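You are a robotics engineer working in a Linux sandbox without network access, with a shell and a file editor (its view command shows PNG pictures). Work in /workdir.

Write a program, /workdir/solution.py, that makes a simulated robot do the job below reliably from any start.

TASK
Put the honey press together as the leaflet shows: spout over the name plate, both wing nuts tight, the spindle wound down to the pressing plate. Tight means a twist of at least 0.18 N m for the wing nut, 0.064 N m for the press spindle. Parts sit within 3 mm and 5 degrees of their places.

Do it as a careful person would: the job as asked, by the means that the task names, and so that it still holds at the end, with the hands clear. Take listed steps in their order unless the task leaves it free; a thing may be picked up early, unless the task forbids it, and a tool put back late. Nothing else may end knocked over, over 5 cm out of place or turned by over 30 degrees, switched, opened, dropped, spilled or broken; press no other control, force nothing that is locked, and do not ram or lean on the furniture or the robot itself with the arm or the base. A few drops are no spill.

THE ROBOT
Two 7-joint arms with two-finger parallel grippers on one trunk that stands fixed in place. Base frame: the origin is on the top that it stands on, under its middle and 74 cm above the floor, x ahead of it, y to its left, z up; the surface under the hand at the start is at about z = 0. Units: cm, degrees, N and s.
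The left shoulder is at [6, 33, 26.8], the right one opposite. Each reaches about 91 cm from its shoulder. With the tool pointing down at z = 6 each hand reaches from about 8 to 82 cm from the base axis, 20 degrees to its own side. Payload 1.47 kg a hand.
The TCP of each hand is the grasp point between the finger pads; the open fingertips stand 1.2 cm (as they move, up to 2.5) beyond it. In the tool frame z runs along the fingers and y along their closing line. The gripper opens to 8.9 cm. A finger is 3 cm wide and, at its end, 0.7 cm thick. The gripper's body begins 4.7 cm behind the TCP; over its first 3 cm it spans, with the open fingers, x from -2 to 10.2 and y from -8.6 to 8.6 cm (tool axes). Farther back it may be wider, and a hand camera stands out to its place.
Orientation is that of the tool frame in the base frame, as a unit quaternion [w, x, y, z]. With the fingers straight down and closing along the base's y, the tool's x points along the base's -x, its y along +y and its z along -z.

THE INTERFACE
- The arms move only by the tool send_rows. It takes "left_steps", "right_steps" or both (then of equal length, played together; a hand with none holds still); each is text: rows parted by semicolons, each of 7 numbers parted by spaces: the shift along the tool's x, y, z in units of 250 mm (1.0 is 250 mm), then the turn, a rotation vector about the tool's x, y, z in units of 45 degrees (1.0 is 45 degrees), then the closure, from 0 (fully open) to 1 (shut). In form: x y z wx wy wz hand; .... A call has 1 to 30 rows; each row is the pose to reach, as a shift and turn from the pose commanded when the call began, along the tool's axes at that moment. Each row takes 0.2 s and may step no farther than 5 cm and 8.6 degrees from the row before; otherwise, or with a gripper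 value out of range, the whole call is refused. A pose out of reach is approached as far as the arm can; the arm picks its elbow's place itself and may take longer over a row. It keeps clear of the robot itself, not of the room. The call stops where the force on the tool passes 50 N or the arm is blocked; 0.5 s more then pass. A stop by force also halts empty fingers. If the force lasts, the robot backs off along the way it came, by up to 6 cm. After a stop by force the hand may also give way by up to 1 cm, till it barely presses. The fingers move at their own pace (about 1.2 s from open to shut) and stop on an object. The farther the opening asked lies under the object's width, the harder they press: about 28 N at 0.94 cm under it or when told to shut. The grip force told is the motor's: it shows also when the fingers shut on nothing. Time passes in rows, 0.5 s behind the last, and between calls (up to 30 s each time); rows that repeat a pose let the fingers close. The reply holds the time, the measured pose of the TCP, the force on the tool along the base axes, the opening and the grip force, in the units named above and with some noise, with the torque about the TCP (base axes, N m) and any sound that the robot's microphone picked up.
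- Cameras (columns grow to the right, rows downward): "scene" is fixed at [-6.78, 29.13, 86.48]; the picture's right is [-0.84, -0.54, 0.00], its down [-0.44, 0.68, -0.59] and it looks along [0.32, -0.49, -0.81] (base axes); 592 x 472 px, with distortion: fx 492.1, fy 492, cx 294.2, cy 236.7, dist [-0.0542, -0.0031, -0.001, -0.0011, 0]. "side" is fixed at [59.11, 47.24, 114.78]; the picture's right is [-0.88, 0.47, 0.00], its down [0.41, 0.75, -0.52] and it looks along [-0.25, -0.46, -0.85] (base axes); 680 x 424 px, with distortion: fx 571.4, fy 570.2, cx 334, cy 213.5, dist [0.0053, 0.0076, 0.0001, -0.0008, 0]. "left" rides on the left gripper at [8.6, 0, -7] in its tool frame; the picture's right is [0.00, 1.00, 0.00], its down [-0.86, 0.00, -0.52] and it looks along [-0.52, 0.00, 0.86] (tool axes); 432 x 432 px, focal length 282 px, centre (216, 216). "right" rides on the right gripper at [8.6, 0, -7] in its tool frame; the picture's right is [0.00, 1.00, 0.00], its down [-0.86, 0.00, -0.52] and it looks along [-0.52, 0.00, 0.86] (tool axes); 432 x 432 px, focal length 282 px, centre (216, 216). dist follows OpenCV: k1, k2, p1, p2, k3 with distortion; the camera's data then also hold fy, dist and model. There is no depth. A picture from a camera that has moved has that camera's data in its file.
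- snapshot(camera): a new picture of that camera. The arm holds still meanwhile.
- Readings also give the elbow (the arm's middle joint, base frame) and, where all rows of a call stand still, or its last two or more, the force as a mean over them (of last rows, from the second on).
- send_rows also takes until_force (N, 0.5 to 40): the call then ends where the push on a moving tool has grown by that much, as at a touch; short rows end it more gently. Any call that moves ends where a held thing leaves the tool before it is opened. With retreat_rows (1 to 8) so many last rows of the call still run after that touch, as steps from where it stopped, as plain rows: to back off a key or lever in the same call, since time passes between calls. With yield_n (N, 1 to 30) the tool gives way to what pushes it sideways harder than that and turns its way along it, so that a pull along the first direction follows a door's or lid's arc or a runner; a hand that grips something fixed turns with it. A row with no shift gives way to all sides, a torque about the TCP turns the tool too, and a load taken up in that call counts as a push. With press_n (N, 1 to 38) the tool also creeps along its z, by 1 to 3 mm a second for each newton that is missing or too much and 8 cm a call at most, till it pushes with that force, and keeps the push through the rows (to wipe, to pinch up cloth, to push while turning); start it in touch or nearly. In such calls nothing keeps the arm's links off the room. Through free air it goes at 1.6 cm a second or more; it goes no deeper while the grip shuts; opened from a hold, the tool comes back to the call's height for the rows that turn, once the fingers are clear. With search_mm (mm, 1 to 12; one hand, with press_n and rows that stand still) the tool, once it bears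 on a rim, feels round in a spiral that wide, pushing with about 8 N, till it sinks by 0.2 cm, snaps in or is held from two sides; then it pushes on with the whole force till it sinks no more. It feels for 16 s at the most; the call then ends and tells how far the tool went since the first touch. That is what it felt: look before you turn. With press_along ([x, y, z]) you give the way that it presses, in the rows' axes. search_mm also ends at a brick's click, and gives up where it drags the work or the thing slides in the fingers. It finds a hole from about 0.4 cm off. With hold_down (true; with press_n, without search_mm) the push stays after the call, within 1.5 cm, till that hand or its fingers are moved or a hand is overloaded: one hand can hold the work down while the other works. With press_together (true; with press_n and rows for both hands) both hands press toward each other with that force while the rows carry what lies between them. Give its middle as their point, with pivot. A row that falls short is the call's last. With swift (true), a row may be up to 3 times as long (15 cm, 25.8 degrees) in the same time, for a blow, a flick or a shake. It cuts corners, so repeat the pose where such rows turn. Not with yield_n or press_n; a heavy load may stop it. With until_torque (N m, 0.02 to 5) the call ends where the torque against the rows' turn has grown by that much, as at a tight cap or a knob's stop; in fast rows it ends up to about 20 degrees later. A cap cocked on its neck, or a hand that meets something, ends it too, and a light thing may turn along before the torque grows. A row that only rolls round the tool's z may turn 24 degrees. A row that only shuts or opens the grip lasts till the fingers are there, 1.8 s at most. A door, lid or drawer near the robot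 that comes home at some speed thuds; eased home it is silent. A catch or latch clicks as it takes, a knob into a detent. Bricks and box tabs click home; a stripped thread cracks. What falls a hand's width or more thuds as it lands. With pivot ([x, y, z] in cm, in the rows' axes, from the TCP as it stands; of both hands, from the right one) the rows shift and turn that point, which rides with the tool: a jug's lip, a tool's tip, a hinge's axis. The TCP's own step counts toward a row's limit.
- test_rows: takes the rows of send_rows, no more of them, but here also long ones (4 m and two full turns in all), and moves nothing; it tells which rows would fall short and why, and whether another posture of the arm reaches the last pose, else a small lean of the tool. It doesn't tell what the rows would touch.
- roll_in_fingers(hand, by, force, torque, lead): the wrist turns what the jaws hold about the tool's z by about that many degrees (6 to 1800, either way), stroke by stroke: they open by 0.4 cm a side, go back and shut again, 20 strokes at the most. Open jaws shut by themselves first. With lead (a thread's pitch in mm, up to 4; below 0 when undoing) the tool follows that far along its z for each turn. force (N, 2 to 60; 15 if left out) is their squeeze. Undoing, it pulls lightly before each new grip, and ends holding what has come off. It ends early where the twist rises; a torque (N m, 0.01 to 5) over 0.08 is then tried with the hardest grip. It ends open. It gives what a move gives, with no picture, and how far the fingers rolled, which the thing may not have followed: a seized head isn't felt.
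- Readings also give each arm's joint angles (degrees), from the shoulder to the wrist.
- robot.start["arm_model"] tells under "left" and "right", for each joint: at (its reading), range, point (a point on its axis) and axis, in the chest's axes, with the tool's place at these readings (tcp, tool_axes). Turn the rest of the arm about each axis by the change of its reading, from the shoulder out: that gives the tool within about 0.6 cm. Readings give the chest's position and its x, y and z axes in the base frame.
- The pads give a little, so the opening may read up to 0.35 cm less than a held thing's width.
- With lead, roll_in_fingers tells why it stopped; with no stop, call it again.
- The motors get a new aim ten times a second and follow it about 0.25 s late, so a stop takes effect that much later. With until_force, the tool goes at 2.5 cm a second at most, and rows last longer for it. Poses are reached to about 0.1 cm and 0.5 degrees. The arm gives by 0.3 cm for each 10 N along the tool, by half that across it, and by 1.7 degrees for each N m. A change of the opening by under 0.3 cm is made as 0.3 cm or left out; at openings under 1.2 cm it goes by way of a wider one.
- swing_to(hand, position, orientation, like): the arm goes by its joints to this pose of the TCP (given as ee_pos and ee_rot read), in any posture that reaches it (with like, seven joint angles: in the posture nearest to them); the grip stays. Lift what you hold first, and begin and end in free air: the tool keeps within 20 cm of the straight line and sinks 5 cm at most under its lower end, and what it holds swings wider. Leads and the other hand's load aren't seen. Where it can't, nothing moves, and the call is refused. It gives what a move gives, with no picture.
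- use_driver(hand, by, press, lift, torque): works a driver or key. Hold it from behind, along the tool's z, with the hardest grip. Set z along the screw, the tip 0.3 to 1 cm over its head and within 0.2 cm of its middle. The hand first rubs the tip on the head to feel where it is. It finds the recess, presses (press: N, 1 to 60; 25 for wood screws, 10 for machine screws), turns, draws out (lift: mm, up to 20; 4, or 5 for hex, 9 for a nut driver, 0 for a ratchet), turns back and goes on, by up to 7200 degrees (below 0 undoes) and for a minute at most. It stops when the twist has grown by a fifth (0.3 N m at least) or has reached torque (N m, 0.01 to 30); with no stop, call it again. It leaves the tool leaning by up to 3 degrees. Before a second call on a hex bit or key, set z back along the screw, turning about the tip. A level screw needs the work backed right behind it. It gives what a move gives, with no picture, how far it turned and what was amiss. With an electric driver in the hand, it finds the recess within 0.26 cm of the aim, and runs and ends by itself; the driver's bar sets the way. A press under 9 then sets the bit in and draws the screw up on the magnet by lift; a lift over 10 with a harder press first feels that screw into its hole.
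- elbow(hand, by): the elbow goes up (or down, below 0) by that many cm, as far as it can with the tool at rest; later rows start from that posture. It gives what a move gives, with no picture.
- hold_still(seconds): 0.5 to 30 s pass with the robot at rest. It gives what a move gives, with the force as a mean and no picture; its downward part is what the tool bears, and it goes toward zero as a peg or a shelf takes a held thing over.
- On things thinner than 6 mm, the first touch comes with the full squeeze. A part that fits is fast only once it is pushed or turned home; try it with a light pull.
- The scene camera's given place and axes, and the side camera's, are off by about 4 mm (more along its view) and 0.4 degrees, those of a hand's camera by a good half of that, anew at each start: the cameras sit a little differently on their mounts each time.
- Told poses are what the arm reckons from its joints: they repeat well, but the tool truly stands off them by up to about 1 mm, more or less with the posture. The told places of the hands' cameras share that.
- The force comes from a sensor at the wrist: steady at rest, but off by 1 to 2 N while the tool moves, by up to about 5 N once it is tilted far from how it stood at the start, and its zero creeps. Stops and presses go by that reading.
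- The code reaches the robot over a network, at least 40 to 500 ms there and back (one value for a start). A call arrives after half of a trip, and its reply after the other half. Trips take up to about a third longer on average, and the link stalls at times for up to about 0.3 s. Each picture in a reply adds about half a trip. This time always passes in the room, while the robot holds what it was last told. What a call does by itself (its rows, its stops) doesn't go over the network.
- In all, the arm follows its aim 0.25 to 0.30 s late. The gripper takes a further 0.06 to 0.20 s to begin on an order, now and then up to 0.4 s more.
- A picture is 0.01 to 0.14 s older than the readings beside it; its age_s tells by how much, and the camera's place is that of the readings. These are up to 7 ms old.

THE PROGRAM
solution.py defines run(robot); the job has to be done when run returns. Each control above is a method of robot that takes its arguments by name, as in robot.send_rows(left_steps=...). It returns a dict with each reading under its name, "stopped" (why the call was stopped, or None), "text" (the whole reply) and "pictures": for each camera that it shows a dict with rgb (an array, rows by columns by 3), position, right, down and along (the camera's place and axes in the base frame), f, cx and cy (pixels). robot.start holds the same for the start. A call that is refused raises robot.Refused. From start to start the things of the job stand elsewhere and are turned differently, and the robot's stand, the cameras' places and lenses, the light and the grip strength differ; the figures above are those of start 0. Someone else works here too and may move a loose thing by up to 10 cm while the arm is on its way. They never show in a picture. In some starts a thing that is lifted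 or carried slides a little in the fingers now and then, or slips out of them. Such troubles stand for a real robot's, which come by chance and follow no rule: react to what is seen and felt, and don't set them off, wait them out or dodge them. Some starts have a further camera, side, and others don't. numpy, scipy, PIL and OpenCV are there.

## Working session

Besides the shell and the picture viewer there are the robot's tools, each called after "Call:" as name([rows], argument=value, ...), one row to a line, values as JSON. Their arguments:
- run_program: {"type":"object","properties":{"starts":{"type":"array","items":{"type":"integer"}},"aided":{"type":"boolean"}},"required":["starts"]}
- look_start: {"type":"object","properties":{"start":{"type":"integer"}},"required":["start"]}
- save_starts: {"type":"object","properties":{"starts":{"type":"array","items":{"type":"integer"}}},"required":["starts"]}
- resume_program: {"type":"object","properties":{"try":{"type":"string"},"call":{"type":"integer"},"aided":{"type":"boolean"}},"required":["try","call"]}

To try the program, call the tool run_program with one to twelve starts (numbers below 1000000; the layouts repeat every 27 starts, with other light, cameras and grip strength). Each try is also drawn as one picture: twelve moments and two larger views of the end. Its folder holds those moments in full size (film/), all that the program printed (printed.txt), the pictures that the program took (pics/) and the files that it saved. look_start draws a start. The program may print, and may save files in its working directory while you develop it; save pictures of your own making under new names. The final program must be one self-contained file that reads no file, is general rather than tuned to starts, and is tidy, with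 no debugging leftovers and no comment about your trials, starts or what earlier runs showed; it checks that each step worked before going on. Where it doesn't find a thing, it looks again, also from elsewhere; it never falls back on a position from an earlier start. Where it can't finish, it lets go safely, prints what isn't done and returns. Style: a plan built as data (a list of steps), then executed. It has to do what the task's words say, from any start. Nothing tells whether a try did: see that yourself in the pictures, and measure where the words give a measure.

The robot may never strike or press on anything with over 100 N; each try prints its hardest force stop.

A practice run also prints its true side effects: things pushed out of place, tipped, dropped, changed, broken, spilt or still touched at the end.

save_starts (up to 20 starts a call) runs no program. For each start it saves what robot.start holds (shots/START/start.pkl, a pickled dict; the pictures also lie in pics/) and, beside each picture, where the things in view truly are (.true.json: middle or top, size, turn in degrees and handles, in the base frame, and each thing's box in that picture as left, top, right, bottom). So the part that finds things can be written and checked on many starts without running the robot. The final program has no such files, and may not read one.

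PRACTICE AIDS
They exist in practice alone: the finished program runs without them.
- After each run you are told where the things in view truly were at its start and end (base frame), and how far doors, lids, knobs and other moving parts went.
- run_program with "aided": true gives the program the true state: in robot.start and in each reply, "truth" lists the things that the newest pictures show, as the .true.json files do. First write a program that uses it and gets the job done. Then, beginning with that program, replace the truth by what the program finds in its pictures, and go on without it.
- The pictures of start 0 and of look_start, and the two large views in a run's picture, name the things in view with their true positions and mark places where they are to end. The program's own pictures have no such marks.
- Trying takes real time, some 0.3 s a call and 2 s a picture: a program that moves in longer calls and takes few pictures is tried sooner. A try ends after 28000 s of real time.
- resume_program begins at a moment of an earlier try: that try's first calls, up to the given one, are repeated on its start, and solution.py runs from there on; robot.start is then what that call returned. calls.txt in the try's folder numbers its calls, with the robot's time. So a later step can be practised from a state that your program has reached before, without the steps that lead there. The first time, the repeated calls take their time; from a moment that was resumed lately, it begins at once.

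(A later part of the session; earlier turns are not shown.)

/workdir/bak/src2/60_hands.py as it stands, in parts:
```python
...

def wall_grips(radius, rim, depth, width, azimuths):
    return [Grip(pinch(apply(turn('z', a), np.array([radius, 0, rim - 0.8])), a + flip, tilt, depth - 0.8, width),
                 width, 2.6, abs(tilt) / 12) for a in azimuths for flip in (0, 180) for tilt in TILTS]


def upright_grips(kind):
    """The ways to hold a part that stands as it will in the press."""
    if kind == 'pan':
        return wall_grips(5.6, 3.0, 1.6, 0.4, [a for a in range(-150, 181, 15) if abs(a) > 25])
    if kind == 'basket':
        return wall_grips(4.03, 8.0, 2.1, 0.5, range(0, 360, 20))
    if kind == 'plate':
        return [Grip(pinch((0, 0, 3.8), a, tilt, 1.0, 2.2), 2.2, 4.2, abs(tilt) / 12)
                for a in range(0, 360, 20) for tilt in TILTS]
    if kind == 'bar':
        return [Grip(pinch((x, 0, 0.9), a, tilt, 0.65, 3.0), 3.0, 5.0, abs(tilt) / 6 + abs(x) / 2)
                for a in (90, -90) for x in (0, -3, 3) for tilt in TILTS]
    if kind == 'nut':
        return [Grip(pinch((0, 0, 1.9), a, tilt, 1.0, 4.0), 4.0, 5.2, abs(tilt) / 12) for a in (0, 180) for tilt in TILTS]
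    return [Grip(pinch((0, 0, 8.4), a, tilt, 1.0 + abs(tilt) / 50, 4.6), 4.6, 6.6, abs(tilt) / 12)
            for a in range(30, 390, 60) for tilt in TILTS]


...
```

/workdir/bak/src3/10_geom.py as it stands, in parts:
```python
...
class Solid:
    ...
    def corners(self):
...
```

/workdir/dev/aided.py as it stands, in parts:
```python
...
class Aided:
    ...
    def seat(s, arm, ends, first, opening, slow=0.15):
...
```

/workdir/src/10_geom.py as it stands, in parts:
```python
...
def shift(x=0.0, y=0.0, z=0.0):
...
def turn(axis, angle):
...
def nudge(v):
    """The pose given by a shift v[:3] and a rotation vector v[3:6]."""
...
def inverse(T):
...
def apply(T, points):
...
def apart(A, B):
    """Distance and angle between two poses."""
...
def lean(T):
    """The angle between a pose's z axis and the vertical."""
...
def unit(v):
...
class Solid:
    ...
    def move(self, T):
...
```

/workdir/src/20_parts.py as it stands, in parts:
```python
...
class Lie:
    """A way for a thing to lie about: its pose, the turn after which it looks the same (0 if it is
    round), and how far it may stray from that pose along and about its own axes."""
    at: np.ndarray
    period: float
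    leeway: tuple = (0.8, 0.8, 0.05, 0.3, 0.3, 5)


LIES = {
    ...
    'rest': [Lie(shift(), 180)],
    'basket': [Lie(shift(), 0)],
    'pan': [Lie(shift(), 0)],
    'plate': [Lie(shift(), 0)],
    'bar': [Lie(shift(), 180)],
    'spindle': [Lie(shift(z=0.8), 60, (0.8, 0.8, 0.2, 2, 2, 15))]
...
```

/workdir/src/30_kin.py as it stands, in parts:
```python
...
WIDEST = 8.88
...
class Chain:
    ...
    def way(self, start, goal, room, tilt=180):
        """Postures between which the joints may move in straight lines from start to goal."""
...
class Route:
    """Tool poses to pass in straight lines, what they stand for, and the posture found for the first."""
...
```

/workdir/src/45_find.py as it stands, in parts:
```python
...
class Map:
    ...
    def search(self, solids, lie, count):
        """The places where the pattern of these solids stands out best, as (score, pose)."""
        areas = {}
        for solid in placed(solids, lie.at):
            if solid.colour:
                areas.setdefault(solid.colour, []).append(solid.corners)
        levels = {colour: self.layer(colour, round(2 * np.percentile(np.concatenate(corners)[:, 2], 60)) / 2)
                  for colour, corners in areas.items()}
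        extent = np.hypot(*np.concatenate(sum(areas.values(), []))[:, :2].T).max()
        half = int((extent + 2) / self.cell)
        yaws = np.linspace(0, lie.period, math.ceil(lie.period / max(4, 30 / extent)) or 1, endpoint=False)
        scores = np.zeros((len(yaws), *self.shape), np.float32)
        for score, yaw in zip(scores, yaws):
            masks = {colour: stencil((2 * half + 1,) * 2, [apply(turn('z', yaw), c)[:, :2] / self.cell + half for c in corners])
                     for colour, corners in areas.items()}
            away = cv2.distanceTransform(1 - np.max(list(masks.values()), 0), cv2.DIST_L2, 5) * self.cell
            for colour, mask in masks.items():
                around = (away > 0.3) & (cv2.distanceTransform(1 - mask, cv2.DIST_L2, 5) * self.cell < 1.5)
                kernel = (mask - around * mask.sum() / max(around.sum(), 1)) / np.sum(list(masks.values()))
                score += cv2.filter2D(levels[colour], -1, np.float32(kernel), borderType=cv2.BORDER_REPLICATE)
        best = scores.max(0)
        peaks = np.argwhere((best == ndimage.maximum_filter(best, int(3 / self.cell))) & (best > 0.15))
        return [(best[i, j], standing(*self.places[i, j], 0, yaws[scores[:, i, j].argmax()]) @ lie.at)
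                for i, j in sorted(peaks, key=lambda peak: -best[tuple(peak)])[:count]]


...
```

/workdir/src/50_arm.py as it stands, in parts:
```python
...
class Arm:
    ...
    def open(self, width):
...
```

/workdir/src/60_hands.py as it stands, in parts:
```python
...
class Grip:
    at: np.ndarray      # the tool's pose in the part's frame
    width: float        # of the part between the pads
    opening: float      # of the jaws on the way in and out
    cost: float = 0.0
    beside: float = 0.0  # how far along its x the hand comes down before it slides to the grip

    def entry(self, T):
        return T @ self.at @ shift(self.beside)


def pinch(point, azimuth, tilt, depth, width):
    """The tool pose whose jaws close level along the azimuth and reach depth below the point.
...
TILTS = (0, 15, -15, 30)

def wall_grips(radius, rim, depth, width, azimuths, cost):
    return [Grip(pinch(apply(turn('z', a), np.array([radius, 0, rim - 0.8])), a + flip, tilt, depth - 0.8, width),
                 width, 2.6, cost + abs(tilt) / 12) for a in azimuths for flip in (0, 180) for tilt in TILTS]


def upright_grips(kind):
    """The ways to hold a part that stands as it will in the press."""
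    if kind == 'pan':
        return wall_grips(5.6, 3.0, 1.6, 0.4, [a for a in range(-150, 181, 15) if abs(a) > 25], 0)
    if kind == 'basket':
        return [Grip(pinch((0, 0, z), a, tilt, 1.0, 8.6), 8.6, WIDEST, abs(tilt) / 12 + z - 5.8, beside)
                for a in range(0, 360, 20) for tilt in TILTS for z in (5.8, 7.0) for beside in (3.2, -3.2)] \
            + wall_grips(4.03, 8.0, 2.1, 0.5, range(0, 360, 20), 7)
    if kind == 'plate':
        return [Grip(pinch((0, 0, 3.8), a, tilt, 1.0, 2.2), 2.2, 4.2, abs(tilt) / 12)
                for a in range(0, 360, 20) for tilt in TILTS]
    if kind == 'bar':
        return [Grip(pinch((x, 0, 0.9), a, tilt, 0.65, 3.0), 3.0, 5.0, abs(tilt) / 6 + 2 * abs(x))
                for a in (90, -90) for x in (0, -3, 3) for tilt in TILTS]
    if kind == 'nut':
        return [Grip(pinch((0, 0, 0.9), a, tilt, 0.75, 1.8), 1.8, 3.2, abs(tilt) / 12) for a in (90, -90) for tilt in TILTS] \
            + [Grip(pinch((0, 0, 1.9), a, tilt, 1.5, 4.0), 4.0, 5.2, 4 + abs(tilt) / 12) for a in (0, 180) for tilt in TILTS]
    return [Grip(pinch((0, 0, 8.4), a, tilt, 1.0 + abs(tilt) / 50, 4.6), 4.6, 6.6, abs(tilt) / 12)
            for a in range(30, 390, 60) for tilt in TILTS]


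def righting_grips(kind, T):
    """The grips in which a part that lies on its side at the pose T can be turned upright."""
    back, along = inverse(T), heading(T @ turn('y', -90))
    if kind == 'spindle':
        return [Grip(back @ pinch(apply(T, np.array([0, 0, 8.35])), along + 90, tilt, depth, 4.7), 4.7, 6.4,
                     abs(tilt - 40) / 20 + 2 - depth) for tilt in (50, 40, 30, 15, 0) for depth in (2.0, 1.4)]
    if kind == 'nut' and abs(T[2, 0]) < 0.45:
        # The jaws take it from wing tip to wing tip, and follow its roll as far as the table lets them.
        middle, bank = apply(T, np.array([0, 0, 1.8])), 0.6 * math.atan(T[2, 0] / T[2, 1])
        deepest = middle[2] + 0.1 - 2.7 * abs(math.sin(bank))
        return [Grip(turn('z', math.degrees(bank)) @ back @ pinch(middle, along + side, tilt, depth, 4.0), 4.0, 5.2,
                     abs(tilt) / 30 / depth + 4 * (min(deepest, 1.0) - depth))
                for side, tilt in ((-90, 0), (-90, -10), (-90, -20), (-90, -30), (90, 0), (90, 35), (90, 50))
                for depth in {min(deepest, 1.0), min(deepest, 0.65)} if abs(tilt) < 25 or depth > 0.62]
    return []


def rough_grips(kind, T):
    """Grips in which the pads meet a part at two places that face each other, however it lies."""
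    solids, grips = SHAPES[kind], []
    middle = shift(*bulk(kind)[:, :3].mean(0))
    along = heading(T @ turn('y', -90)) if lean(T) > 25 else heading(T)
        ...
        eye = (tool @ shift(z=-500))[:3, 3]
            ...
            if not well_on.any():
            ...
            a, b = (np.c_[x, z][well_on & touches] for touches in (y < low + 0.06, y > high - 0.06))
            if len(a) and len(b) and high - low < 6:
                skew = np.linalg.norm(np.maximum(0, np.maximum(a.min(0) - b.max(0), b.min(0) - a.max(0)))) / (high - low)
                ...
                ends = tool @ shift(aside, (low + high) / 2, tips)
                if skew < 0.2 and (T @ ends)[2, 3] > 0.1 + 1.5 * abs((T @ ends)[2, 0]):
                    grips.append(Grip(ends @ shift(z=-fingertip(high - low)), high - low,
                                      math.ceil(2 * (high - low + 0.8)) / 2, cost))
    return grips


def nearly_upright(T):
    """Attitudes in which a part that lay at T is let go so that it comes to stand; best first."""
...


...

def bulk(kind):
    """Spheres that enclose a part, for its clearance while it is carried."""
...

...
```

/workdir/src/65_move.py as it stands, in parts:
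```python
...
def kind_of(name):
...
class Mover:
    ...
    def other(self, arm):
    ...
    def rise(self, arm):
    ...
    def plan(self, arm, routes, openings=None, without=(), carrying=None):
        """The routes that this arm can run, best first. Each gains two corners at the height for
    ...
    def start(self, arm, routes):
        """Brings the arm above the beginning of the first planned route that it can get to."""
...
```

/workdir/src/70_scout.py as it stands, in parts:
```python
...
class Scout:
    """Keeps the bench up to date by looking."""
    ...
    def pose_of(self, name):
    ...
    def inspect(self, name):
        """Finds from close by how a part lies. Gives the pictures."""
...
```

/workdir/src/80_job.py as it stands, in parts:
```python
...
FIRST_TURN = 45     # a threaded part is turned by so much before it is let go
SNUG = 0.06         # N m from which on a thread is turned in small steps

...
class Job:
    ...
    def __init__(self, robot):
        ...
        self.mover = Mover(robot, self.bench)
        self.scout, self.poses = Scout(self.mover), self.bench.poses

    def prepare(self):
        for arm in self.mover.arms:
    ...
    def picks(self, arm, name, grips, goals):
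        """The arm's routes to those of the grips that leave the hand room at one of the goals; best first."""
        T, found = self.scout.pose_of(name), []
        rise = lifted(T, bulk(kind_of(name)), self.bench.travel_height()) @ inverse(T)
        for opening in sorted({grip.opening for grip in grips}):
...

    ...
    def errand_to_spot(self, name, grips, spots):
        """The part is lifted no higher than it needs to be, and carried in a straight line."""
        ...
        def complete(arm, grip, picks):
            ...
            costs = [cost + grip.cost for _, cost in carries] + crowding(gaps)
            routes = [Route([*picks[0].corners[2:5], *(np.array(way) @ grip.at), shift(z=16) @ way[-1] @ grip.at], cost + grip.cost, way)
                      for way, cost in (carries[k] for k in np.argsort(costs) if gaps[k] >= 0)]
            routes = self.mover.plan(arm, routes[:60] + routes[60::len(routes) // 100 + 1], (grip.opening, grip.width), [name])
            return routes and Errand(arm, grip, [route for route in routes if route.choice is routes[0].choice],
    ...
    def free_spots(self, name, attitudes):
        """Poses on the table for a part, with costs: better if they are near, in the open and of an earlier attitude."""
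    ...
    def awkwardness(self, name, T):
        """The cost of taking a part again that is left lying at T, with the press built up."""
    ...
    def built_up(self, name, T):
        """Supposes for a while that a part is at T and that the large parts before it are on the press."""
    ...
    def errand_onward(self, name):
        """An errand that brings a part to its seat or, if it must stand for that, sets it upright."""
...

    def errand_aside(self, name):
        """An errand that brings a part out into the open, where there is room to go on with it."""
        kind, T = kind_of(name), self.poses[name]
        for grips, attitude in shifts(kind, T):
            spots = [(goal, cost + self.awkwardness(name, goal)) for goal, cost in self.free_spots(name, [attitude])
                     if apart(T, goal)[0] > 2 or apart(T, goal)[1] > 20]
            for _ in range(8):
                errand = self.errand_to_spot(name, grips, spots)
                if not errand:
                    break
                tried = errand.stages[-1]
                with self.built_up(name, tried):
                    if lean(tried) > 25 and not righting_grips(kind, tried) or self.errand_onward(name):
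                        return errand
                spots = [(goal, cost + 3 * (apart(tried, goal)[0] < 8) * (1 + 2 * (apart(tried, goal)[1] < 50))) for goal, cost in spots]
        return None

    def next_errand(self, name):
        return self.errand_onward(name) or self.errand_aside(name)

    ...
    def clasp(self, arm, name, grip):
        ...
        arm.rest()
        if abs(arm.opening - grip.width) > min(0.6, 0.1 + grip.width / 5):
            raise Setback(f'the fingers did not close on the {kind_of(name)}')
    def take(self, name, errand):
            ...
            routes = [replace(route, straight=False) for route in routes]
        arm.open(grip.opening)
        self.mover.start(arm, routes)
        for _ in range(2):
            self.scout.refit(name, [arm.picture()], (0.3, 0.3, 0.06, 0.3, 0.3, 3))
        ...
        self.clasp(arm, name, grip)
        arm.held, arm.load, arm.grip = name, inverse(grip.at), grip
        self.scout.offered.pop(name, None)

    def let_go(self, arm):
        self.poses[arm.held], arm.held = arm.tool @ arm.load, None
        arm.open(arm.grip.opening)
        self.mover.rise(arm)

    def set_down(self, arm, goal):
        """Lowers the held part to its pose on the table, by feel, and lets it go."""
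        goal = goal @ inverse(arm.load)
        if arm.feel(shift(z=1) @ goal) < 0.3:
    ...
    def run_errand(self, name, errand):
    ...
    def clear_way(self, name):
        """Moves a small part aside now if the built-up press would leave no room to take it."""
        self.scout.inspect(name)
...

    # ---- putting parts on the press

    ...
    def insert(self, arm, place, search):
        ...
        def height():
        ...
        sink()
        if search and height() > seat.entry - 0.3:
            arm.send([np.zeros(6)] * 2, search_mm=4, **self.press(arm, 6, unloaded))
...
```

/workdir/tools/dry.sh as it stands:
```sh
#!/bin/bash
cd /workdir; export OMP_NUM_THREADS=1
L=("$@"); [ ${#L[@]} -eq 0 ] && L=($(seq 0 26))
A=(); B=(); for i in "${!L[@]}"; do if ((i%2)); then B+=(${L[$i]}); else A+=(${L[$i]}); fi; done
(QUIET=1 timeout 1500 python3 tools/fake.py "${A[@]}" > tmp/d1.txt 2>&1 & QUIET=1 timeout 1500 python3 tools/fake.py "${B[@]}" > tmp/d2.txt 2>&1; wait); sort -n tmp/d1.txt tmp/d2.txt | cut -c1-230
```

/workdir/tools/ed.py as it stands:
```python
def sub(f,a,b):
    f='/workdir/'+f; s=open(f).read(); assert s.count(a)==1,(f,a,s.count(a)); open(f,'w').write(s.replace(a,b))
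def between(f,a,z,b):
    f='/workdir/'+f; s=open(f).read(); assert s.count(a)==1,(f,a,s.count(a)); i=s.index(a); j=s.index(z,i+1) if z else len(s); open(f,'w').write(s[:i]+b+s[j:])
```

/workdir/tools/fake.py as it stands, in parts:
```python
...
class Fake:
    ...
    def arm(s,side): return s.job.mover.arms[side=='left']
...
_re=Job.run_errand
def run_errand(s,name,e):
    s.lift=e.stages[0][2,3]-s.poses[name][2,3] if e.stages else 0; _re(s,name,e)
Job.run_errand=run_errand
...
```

View /workdir/tmp/m.png

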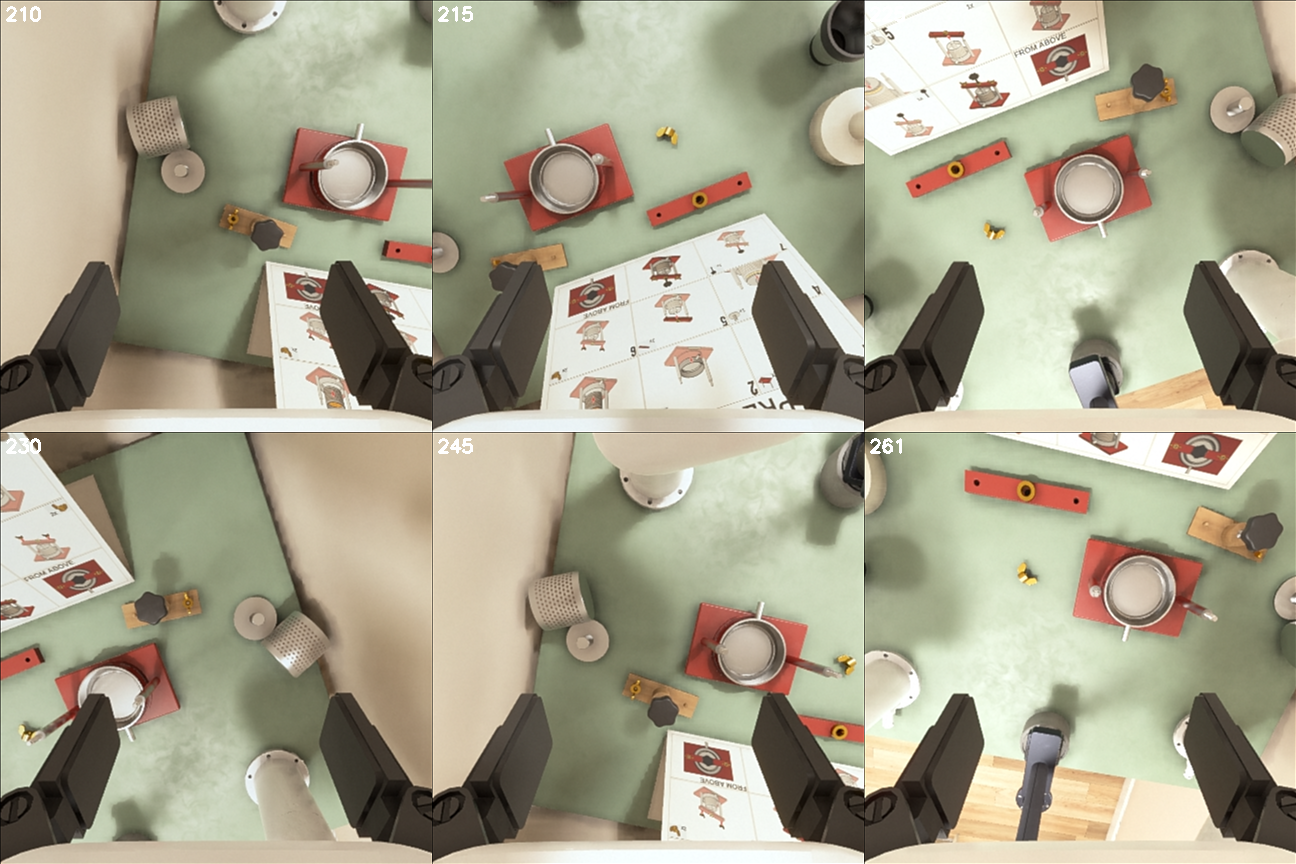

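```bash
cd /workdir; export OMP_NUM_THREADS=1; cat > tmp/e.py <<'E'
exec(open('/workdir/tools/ed.py').read())
H='src/60_hands.py'; J='src/80_job.py'
sub(H,"""    beside: float = 0.0  # how far along its x the hand comes down before it slides to the grip

""","""    beside: float = 0.0  # how far along its x the hand comes down before it slides to the grip
    rough: bool = False  # whether the part may turn in the jaws as they close

    def holds(self, opening):
        return opening > 0.2 if self.rough else abs(opening - self.width) < min(0.6, 0.1 + self.width / 5)

""")
sub(H,"if abs(tilt) < 25 or depth > 0.62]\n","""if abs(tilt) < 15 or depth > 0.62]
    if kind == 'bar' and abs(T[2, 1]) > 0.9:
        return [Grip(back @ pinch(apply(T, np.array([0, 0, 1.2])), along + side, tilt, 0.3, 2.4), 2.4, 3.6, abs(tilt) / 12)
                for side in (0, 180) for tilt in TILTS]
    if kind == 'basket' and abs(T[2, 1]) > 0.9:
        return [Grip(back @ pinch(apply(T, np.array([0, 0, 3.5])), along + side, tilt, 0.7, 8.6), 8.6, WIDEST, abs(tilt) / 30)
                for side in (90, -90) for tilt in (0, 15, -15, 30, -30, 45)]
""")
sub(H,"high - low < 6:","high - low < 8.3:")
sub(H,"if skew < 0.2 and","if skew < 0.6 and")
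sub(H,"math.ceil(2 * (high - low + 0.8)) / 2, cost))","min(WIDEST, math.ceil(2 * (high - low + 0.8)) / 2), cost, rough=True))")
sub(H,'"""Grips in which the pads meet a part at two places that face each other, however it lies."""','"""Grips on a part however it lies; best are those where the pads meet it at places that face each other."""')
between(H,'def nearly_upright(','def bulk(','''def nearly_upright(kind, T):
    """Attitudes in which a part that lay at T is let go so that it comes to stand; best first."""
    return [turn('x', math.copysign(angle, T[2, 1])) for angle in ((35, 42, 49) if kind == 'bar' else (10, 20, 30))]


def shifts(kind, T):
    """Ways to bring a part elsewhere on the table, as grips and the attitude to leave it in; best first."""
    level = nudge(np.r_[0, 0, 0, unit(np.cross(T[:3, 2], (0, 0, 1))) * (lean(T) - 86)]) @ T if lean(T) > 97 else T
    if lean(T) > 25:
        yield righting_grips(kind, T), level
    elif kind != 'spindle':
        yield upright_grips(kind), shift()
    yield rough_grips(kind, T), level


''')
sub(J,"nearly_upright(T)","nearly_upright(kind, T)")
sub(J,"if abs(arm.opening - grip.width) > min(0.6, 0.1 + grip.width / 5):","if not grip.holds(arm.opening):")
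sub(J,"if search and height() > seat.entry - 0.3:","if search and (seat.thread or height() > 0.25):")
sub('src/20_parts.py',"""    leeway: tuple = (0.8, 0.8, 0.05, 0.3, 0.3, 5)
""","""    leeway: tuple = (0.8, 0.8, 0.05, 0.3, 0.3, 5)
    colour: str = None      # what it shows from above, if that is not its usual colour
""")
sub('src/20_parts.py',"'basket': [Lie(shift(), 0)],","'basket': [Lie(shift(), 0), Lie(shift(0, 4, 4.3) @ turn('x', 90), 360, (0.8, 0.05, 0.8, 0.3, 6, 0), 'grey')],")
sub('src/20_parts.py',"'bar': [Lie(shift(), 180)],","'bar': [Lie(shift(), 180), Lie(shift(0, 0.8, 1.5) @ turn('x', 90), 360, (0.8, 0.05, 0.8, 0.3, 5, 0.3))],")
sub('src/45_find.py',"areas.setdefault(solid.colour, [])","areas.setdefault(lie.colour or solid.colour, [])")
sub('tools/fake.py',"_re(s,name,e)","s.mover.arms[0].robot.out.append('c%.0f'%e.cost); _re(s,name,e)")
E
python3 tmp/e.py; timeout 560 tools/dry.sh 1 2 3 7 11 23 24 10 13 12 19 20
```

```text
1 23s calls 394 swings 53 gap 2.6(e basketr148) | c3 pnR0 c14 btR29(w0.5) c3 peR0 c2 brR0 c5 n1R10 >30/7cm/up2 c2 n1R0 c8 n2R14 c1 seR0
2 59s calls 420 swings 63 gap 0.6(wing nutr223) | c5 pnR0 c13 btR14(w0.5) c3 peR15 c2 brR0 c18 n1R10 >30/33cm/up12 c8 n1R29 c12 n2R10 >30/12cm/up2 c3 n2R0 c5 seR14
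3 76s calls 419 swings 58 gap 1.2(wing nutr297) | c4 pnR15 c12 btR15(w0.5) c1 peR0 c2 brR0 c13 n1L20 >30/6cm/up12 c2 n1R0 c9 n2R50 >30/9cm/up2 c3 n2R0 c1 seR1
7 38s calls 408 swings 39 gap 1.8( the barr341) | c7 pnR14 c12 btR14(w0.5) c1 peR0 c2 brR0 c7 n1R30 >10/4cm/up2 c3 n1R0 c5 n2R0 c8 seR0 >69/14cm/up2 c6 seR0
10 59s calls 435 swings 46 gap 1.7(wing nutr217) | c7 pnL0 c8 btR15 c3 peR0 c3 brR0 c7 n1R0 >30/9cm/up2 c3 n1R0 c20 n2R34(w2.0) >91/27cm/up6 c4 n2R9 >30/1cm/up2 c3 n2R0 c1 seR1
11 37s calls 418 swings 61 gap 1.5(wing nutr292) | c5 pnR14 c13 btR14(w0.5) c2 peR0 c2 brR0 c13 n1R30 >30/5cm/up2 c4 n1R14 c9 n2R0 >30/4cm/up2 c4 n2R0 c1 seR0
12 104s calls 482 swings 58 gap 0.8(wing nutr213) | c3 pnR0 c7 btR14 c2 peR0 c4 brR0 c8 n1R0 >89/13cm/up2 c21 n1R15 >89/7cm/up6 c13 n1R11 >30/9cm/up12 c4 n1R14 c13 n2R29(w3.4) >89/31cm/up6 c3 n2R10 >30/1cm/up2 c4 n2R0 c4 seR0
13 102s calls 462 swings 56 gap 1.5(he postsr206) c17 n1R29(w3.9) >90/18cm/up20 | c6 pnR15 c8 btR14 c3 peR0 c3 brR0 c5 n1R11 >30/6cm/up2 c3 n1R0 c5 n2R0 >90/8cm/up2 c12 n2R11 >30/9cm/up2 c4 n2R0 c1 seR0
19 48s calls 388 swings 36 gap 2.5(he postsr185) | c5 pnL14 c7 btR15 c2 peR0 c2 brR0 c7 n1R15 c14 n2R49 >10/8cm/up2 c10 n2R29 c1 seR0
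20 51s calls 444 swings 66 gap 2.5(e basketr132) | c5 pnR14 c7 btR15 c1 peR0 c2 brR0 c6 n1R0(w2.2) >90/16cm/up2 c8 n1R10 >30/1cm/up2 c3 n1R0 c10 n2L10 >30/15cm/up2 c2 n2R0 c14 seR39
23 44s calls 411 swings 44 gap 1.9(wing nutr292) | c6 pnR15 c13 btR14(w0.5) c2 peR0 c2 brR0 c6 n1R29 >10/7cm/up2 c3 n1R0 c8 n2R10 >30/1cm/up2 c2 n2R0 c1 seR0
24 62s calls 413 swings 49 gap 1.5( the barr368) | c3 pnR14 c12 btR14(w0.5) c2 peR0 c3 brR0 c5 n1R30 >10/10cm/up2 c3 n1R0 c14 n2R20 >20/3cm/up6 c2 n2R0 c6 seR0
```

```bash
cd /workdir; export OMP_NUM_THREADS=1; cat > tmp/e.py <<'E'
exec(open('/workdir/tools/ed.py').read())
H='src/60_hands.py'; J='src/80_job.py'
between(H,"    at: np.ndarray      # the tool's pose in the part's frame","    def holds(","""    at: np.ndarray          # the tool's pose in the part's frame
    width: float            # of the part between the pads
    opening: float          # of the jaws on the way in and out
    cost: float = 0.0
    beside: float = 0.0     # how far along its x the hand comes down before it slides to the grip
    back: float = 0.0       # how far it draws back along its z before it rises from the part
    rough: bool = False     # whether the part may turn in the jaws as they close

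""")
between(H,"        return [Grip(back @ pinch(apply(T, np.array([0, 0, 1.2]))","    if kind == 'basket' and abs","""        return [Grip(back @ pinch(apply(T, np.array([0, 0, 1.2])) + [0, 0, 0.6], along + side, tilt, 0.6, 2.4), 2.4, 3.4,
                     abs(tilt) / 12, back=3) for side in (0, 180) for tilt in (0, 15, -15)]
""")
sub(H,""" for beside in (3.2, -3.2)] \\
            + wall_grips(4.03, 8.0, 2.1, 0.5, range(0, 360, 20), 7)""",""" for beside in (3.2, -3.2)]""")
sub(H,"azimuths, cost):","azimuths):"); sub(H,"cost + abs(tilt) / 12) for a in azimuths","abs(tilt) / 12) for a in azimuths"); sub(H,"if abs(a) > 25], 0)","if abs(a) > 25])")
sub(H,"""    elif kind != 'spindle':
""","""    elif kind == 'basket':
        yield wall_grips(4.03, 8.0, 2.1, 0.5, range(0, 360, 20)), shift()
    elif kind != 'spindle':
""")
sub(J,"""        self.scout, self.poses = Scout(self.mover), self.bench.poses
""","""        self.scout, self.poses = Scout(self.mover), self.bench.poses
        self.missed = []    # the errands that have failed to take a part since one was last taken
""")
sub(J,"""        T, found = self.scout.pose_of(name), []
""","""        def misses(grip):
            return sum(errand.arm is arm and apart(errand.grip.at, grip.at)[1] < 15 for errand in self.missed)

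        T, found = self.scout.pose_of(name), []
        grips = [replace(grip, cost=grip.cost + 3 * misses(grip)) for grip in grips if misses(grip) < 2]
""")
sub(J,"""        arm.open(grip.opening)
        self.mover.start(arm, routes)
""","""        self.missed.append(errand)
        arm.open(grip.opening)
        self.mover.start(arm, routes)
""")
sub(J,"""        arm.held, arm.load, arm.grip = name, inverse(grip.at), grip
""","""        self.missed.clear()
        arm.held, arm.load, arm.grip = name, inverse(grip.at), grip
""")
sub(J,"""        arm.open(arm.grip.opening)
        self.mover.rise(arm)

    def set_down""","""        arm.open(arm.grip.opening)
        if arm.grip.back:
            arm.move(arm.aim @ shift(z=-arm.grip.back), step=1)
        self.mover.rise(arm)

    def set_down""")
between(J,"            routes = [Route([*picks[0].corners[2:5]","            routes = self.mover.plan(arm, routes[:60]","""            away = grip.at @ shift(z=-grip.back)
            routes = [Route([*picks[0].corners[2:5], *(np.array(way) @ grip.at), way[-1] @ away, shift(z=16) @ way[-1] @ away],
                            cost + grip.cost, way) for way, cost in (carries[k] for k in np.argsort(costs) if gaps[k] >= 0)]
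""")
between(J,"    def errand_aside(","    def next_errand(",'''    def errand_aside(self, name):
        """An errand that brings a part out into the open; if it can be, to where there is room to go on with it."""
        kind, T, chance = kind_of(name), self.poses[name], None
        for grips, attitude in shifts(kind, T):
            spots = [(goal, cost + self.awkwardness(name, goal)) for goal, cost in self.free_spots(name, [attitude])
                     if apart(T, goal)[0] > 2 or apart(T, goal)[1] > 20]
            for _ in range(6):
                errand = self.errand_to_spot(name, grips, spots)
                if not errand:
                    break
                tried = errand.stages[-1]
                with self.built_up(name, tried):
                    if lean(tried) > 25 and not righting_grips(kind, tried) or self.errand_onward(name):
                        return errand
                chance = chance or replace(errand, cost=errand.cost + 10)
                spots = [(goal, cost + 3 * (apart(tried, goal)[0] < 8) * (1 + 2 * (apart(tried, goal)[1] < 50))) for goal, cost in spots]
        return chance

''')
between(J,'''        """Moves a small part aside now''',"    # ---- putting parts on the press",'''        """Moves a small part aside now if the built-up press would leave it hard to take."""
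        self.scout.inspect(name)
        with self.built_up(name, self.poses[name]):
            later = self.next_errand(name)
        now = (not later or later.cost > AWKWARD) and self.errand_aside(name)
        if now and (not later or now.cost < later.cost + 3 * later.grip.rough):
            self.run_errand(name, now)
            self.scout.inspect(name)

''')
sub(J,"SNUG = 0.06 ","AWKWARD = 12        # an errand that costs more than this is hard for the arm\nSNUG = 0.06 ")
E
python3 tmp/e.py; timeout 570 tools/dry.sh 1 2 3 7 11 23 24 10 13 12
```

```text
1 40s calls 413 swings 51 gap 2.2(e basketr157) | c3 pnR0 c7 btR29(w0.5) >0/7cm/up2 c7 btR14 c3 peR0 c2 brR0 c5 n1R10 >30/7cm/up2 c2 n1R0 c8 n2R14 c1 seR0
2 105s calls 487 swings 74 gap 1.3( the barr440) c6 n1R0 >89/3cm/up2 | c4 pnR0 c7 btR14(w0.5) >0/3cm/up2 c9 btR14 c3 peR15 c2 brR0 c6 n1R11 >89/1cm/up2 c8 n1R11 >30/22cm/up2 c8 n1R14 c17 n2R10 >30/12cm/up20 c2 n2R0 c5 seR29
3 81s calls 487 swings 66 gap 1.2(wing nutr365) c5 n1R0 >89/2cm/up2 | c4 pnR15 c5 btR15(w0.5) >0/3cm/up2 c8 btR14 c2 peR0 c2 brR0 c9 n1R15 >89/9cm/up2 c7 n1R11 >30/16cm/up2 c5 n1R0 c9 n2R50 >30/9cm/up2 c3 n2R0 c1 seR1
7 36s calls 427 swings 38 gap 1.8( the barr360) | c7 pnR14 c7 btR14(w0.5) >0/3cm/up2 c9 btR14 c2 peR0 c2 brR0 c7 n1R30 >10/4cm/up2 c3 n1R0 c5 n2R0 c8 seR0 >69/14cm/up2 c6 seR0
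10 65s calls 437 swings 50 gap 1.7(wing nutr239) c20 n2R29(w2.2) >91/19cm/up12 | c5 pnR0 c7 btR14 c4 peR0 c3 brR0 c7 n1R0 >30/9cm/up2 c3 n1R0 c6 n2R9 >30/7cm/up2 c2 n2R0 c1 seR1
11 33s calls 440 swings 66 gap 1.5(wing nutr314) c6 n1R0 >90/3cm/up2 | c5 pnR14 c17 btR14 c1 peR0 c2 brR0 c6 n1R11 >30/6cm/up2 c2 n1R0 c9 n2R0 >30/4cm/up2 c4 n2R0 c1 seR0
12 81s calls 481 swings 55 gap 0.8(wing nutr237) c15 n2R29(w3.4) >89/29cm/up6 | c3 pnR0 c8 btR15 c2 peR0 c4 brR0 c8 n1R0 >89/13cm/up2 c21 n1R15 >89/7cm/up6 c14 n1R11 >30/8cm/up12 c2 n1R0 c7 n2R10 >30/2cm/up2 c2 n2R0 c4 seR0
13 77s calls 462 swings 56 gap 1.5(he postsr206) c17 n1R29(w3.9) >90/18cm/up20 | c6 pnR15 c8 btR14 c3 peR0 c3 brR0 c5 n1R11 >30/6cm/up2 c3 n1R0 c5 n2R0 >90/8cm/up2 c12 n2R11 >30/9cm/up2 c4 n2R0 c1 seR0
23 38s calls 433 swings 47 gap 1.9(wing nutr314) | c6 pnR15 c7 btR14(w0.5) >0/3cm/up2 c8 btR14 c2 peR0 c2 brR0 c6 n1R29 >10/7cm/up2 c3 n1R0 c8 n2R10 >30/1cm/up2 c2 n2R0 c1 seR0
24 63s calls 490 swings 71 gap 1.3(wing nutr366) c7 n2R10 >90/3cm/up2 | c3 pnR14 c6 btR14(w0.5) >0/3cm/up2 c5 btR15(w0.5) >0/0cm/up2 c8 btR14 c1 peR0 c3 brR0 c5 n1R30 >10/10cm/up2 c3 n1R0 c23 n2R11 >30/38cm/up20 c19 n2R29 c4 seR15
```

```bash
cd /workdir; ls; ls src dev tools; wc -l src/*.py
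```

```text
bak
dev
pics
runs
shots
solution.py
src
start0
tmp
tools
dev:
aid.py
aided.py
base0.py
ex1.py
ex10.py
ex11.py
ex2.py
ex3.py
ex4.py
ex5.py
ex6.py
ex7.py
ex8.py
ex9.py
kin0.py
model.py
trace.py

src:
10_geom.py
20_parts.py
30_kin.py
40_vision.py
45_find.py
50_arm.py
60_hands.py
65_move.py
70_scout.py
80_job.py
90_plan.py

tools:
build.sh
dims.py
dims2.py
dims3.py
dry.sh
dv.py
ed.py
fake.py
lay.py
lg.sh
mont.py
pk.py
show.py
slips.py
state.py
summ.py
takes.py
   215 src/10_geom.py
    64 src/20_parts.py
   316 src/30_kin.py
   152 src/40_vision.py
   117 src/45_find.py
   122 src/50_arm.py
   140 src/60_hands.py
   161 src/65_move.py
   232 src/70_scout.py
   491 src/80_job.py
    50 src/90_plan.py
  2060 total
```

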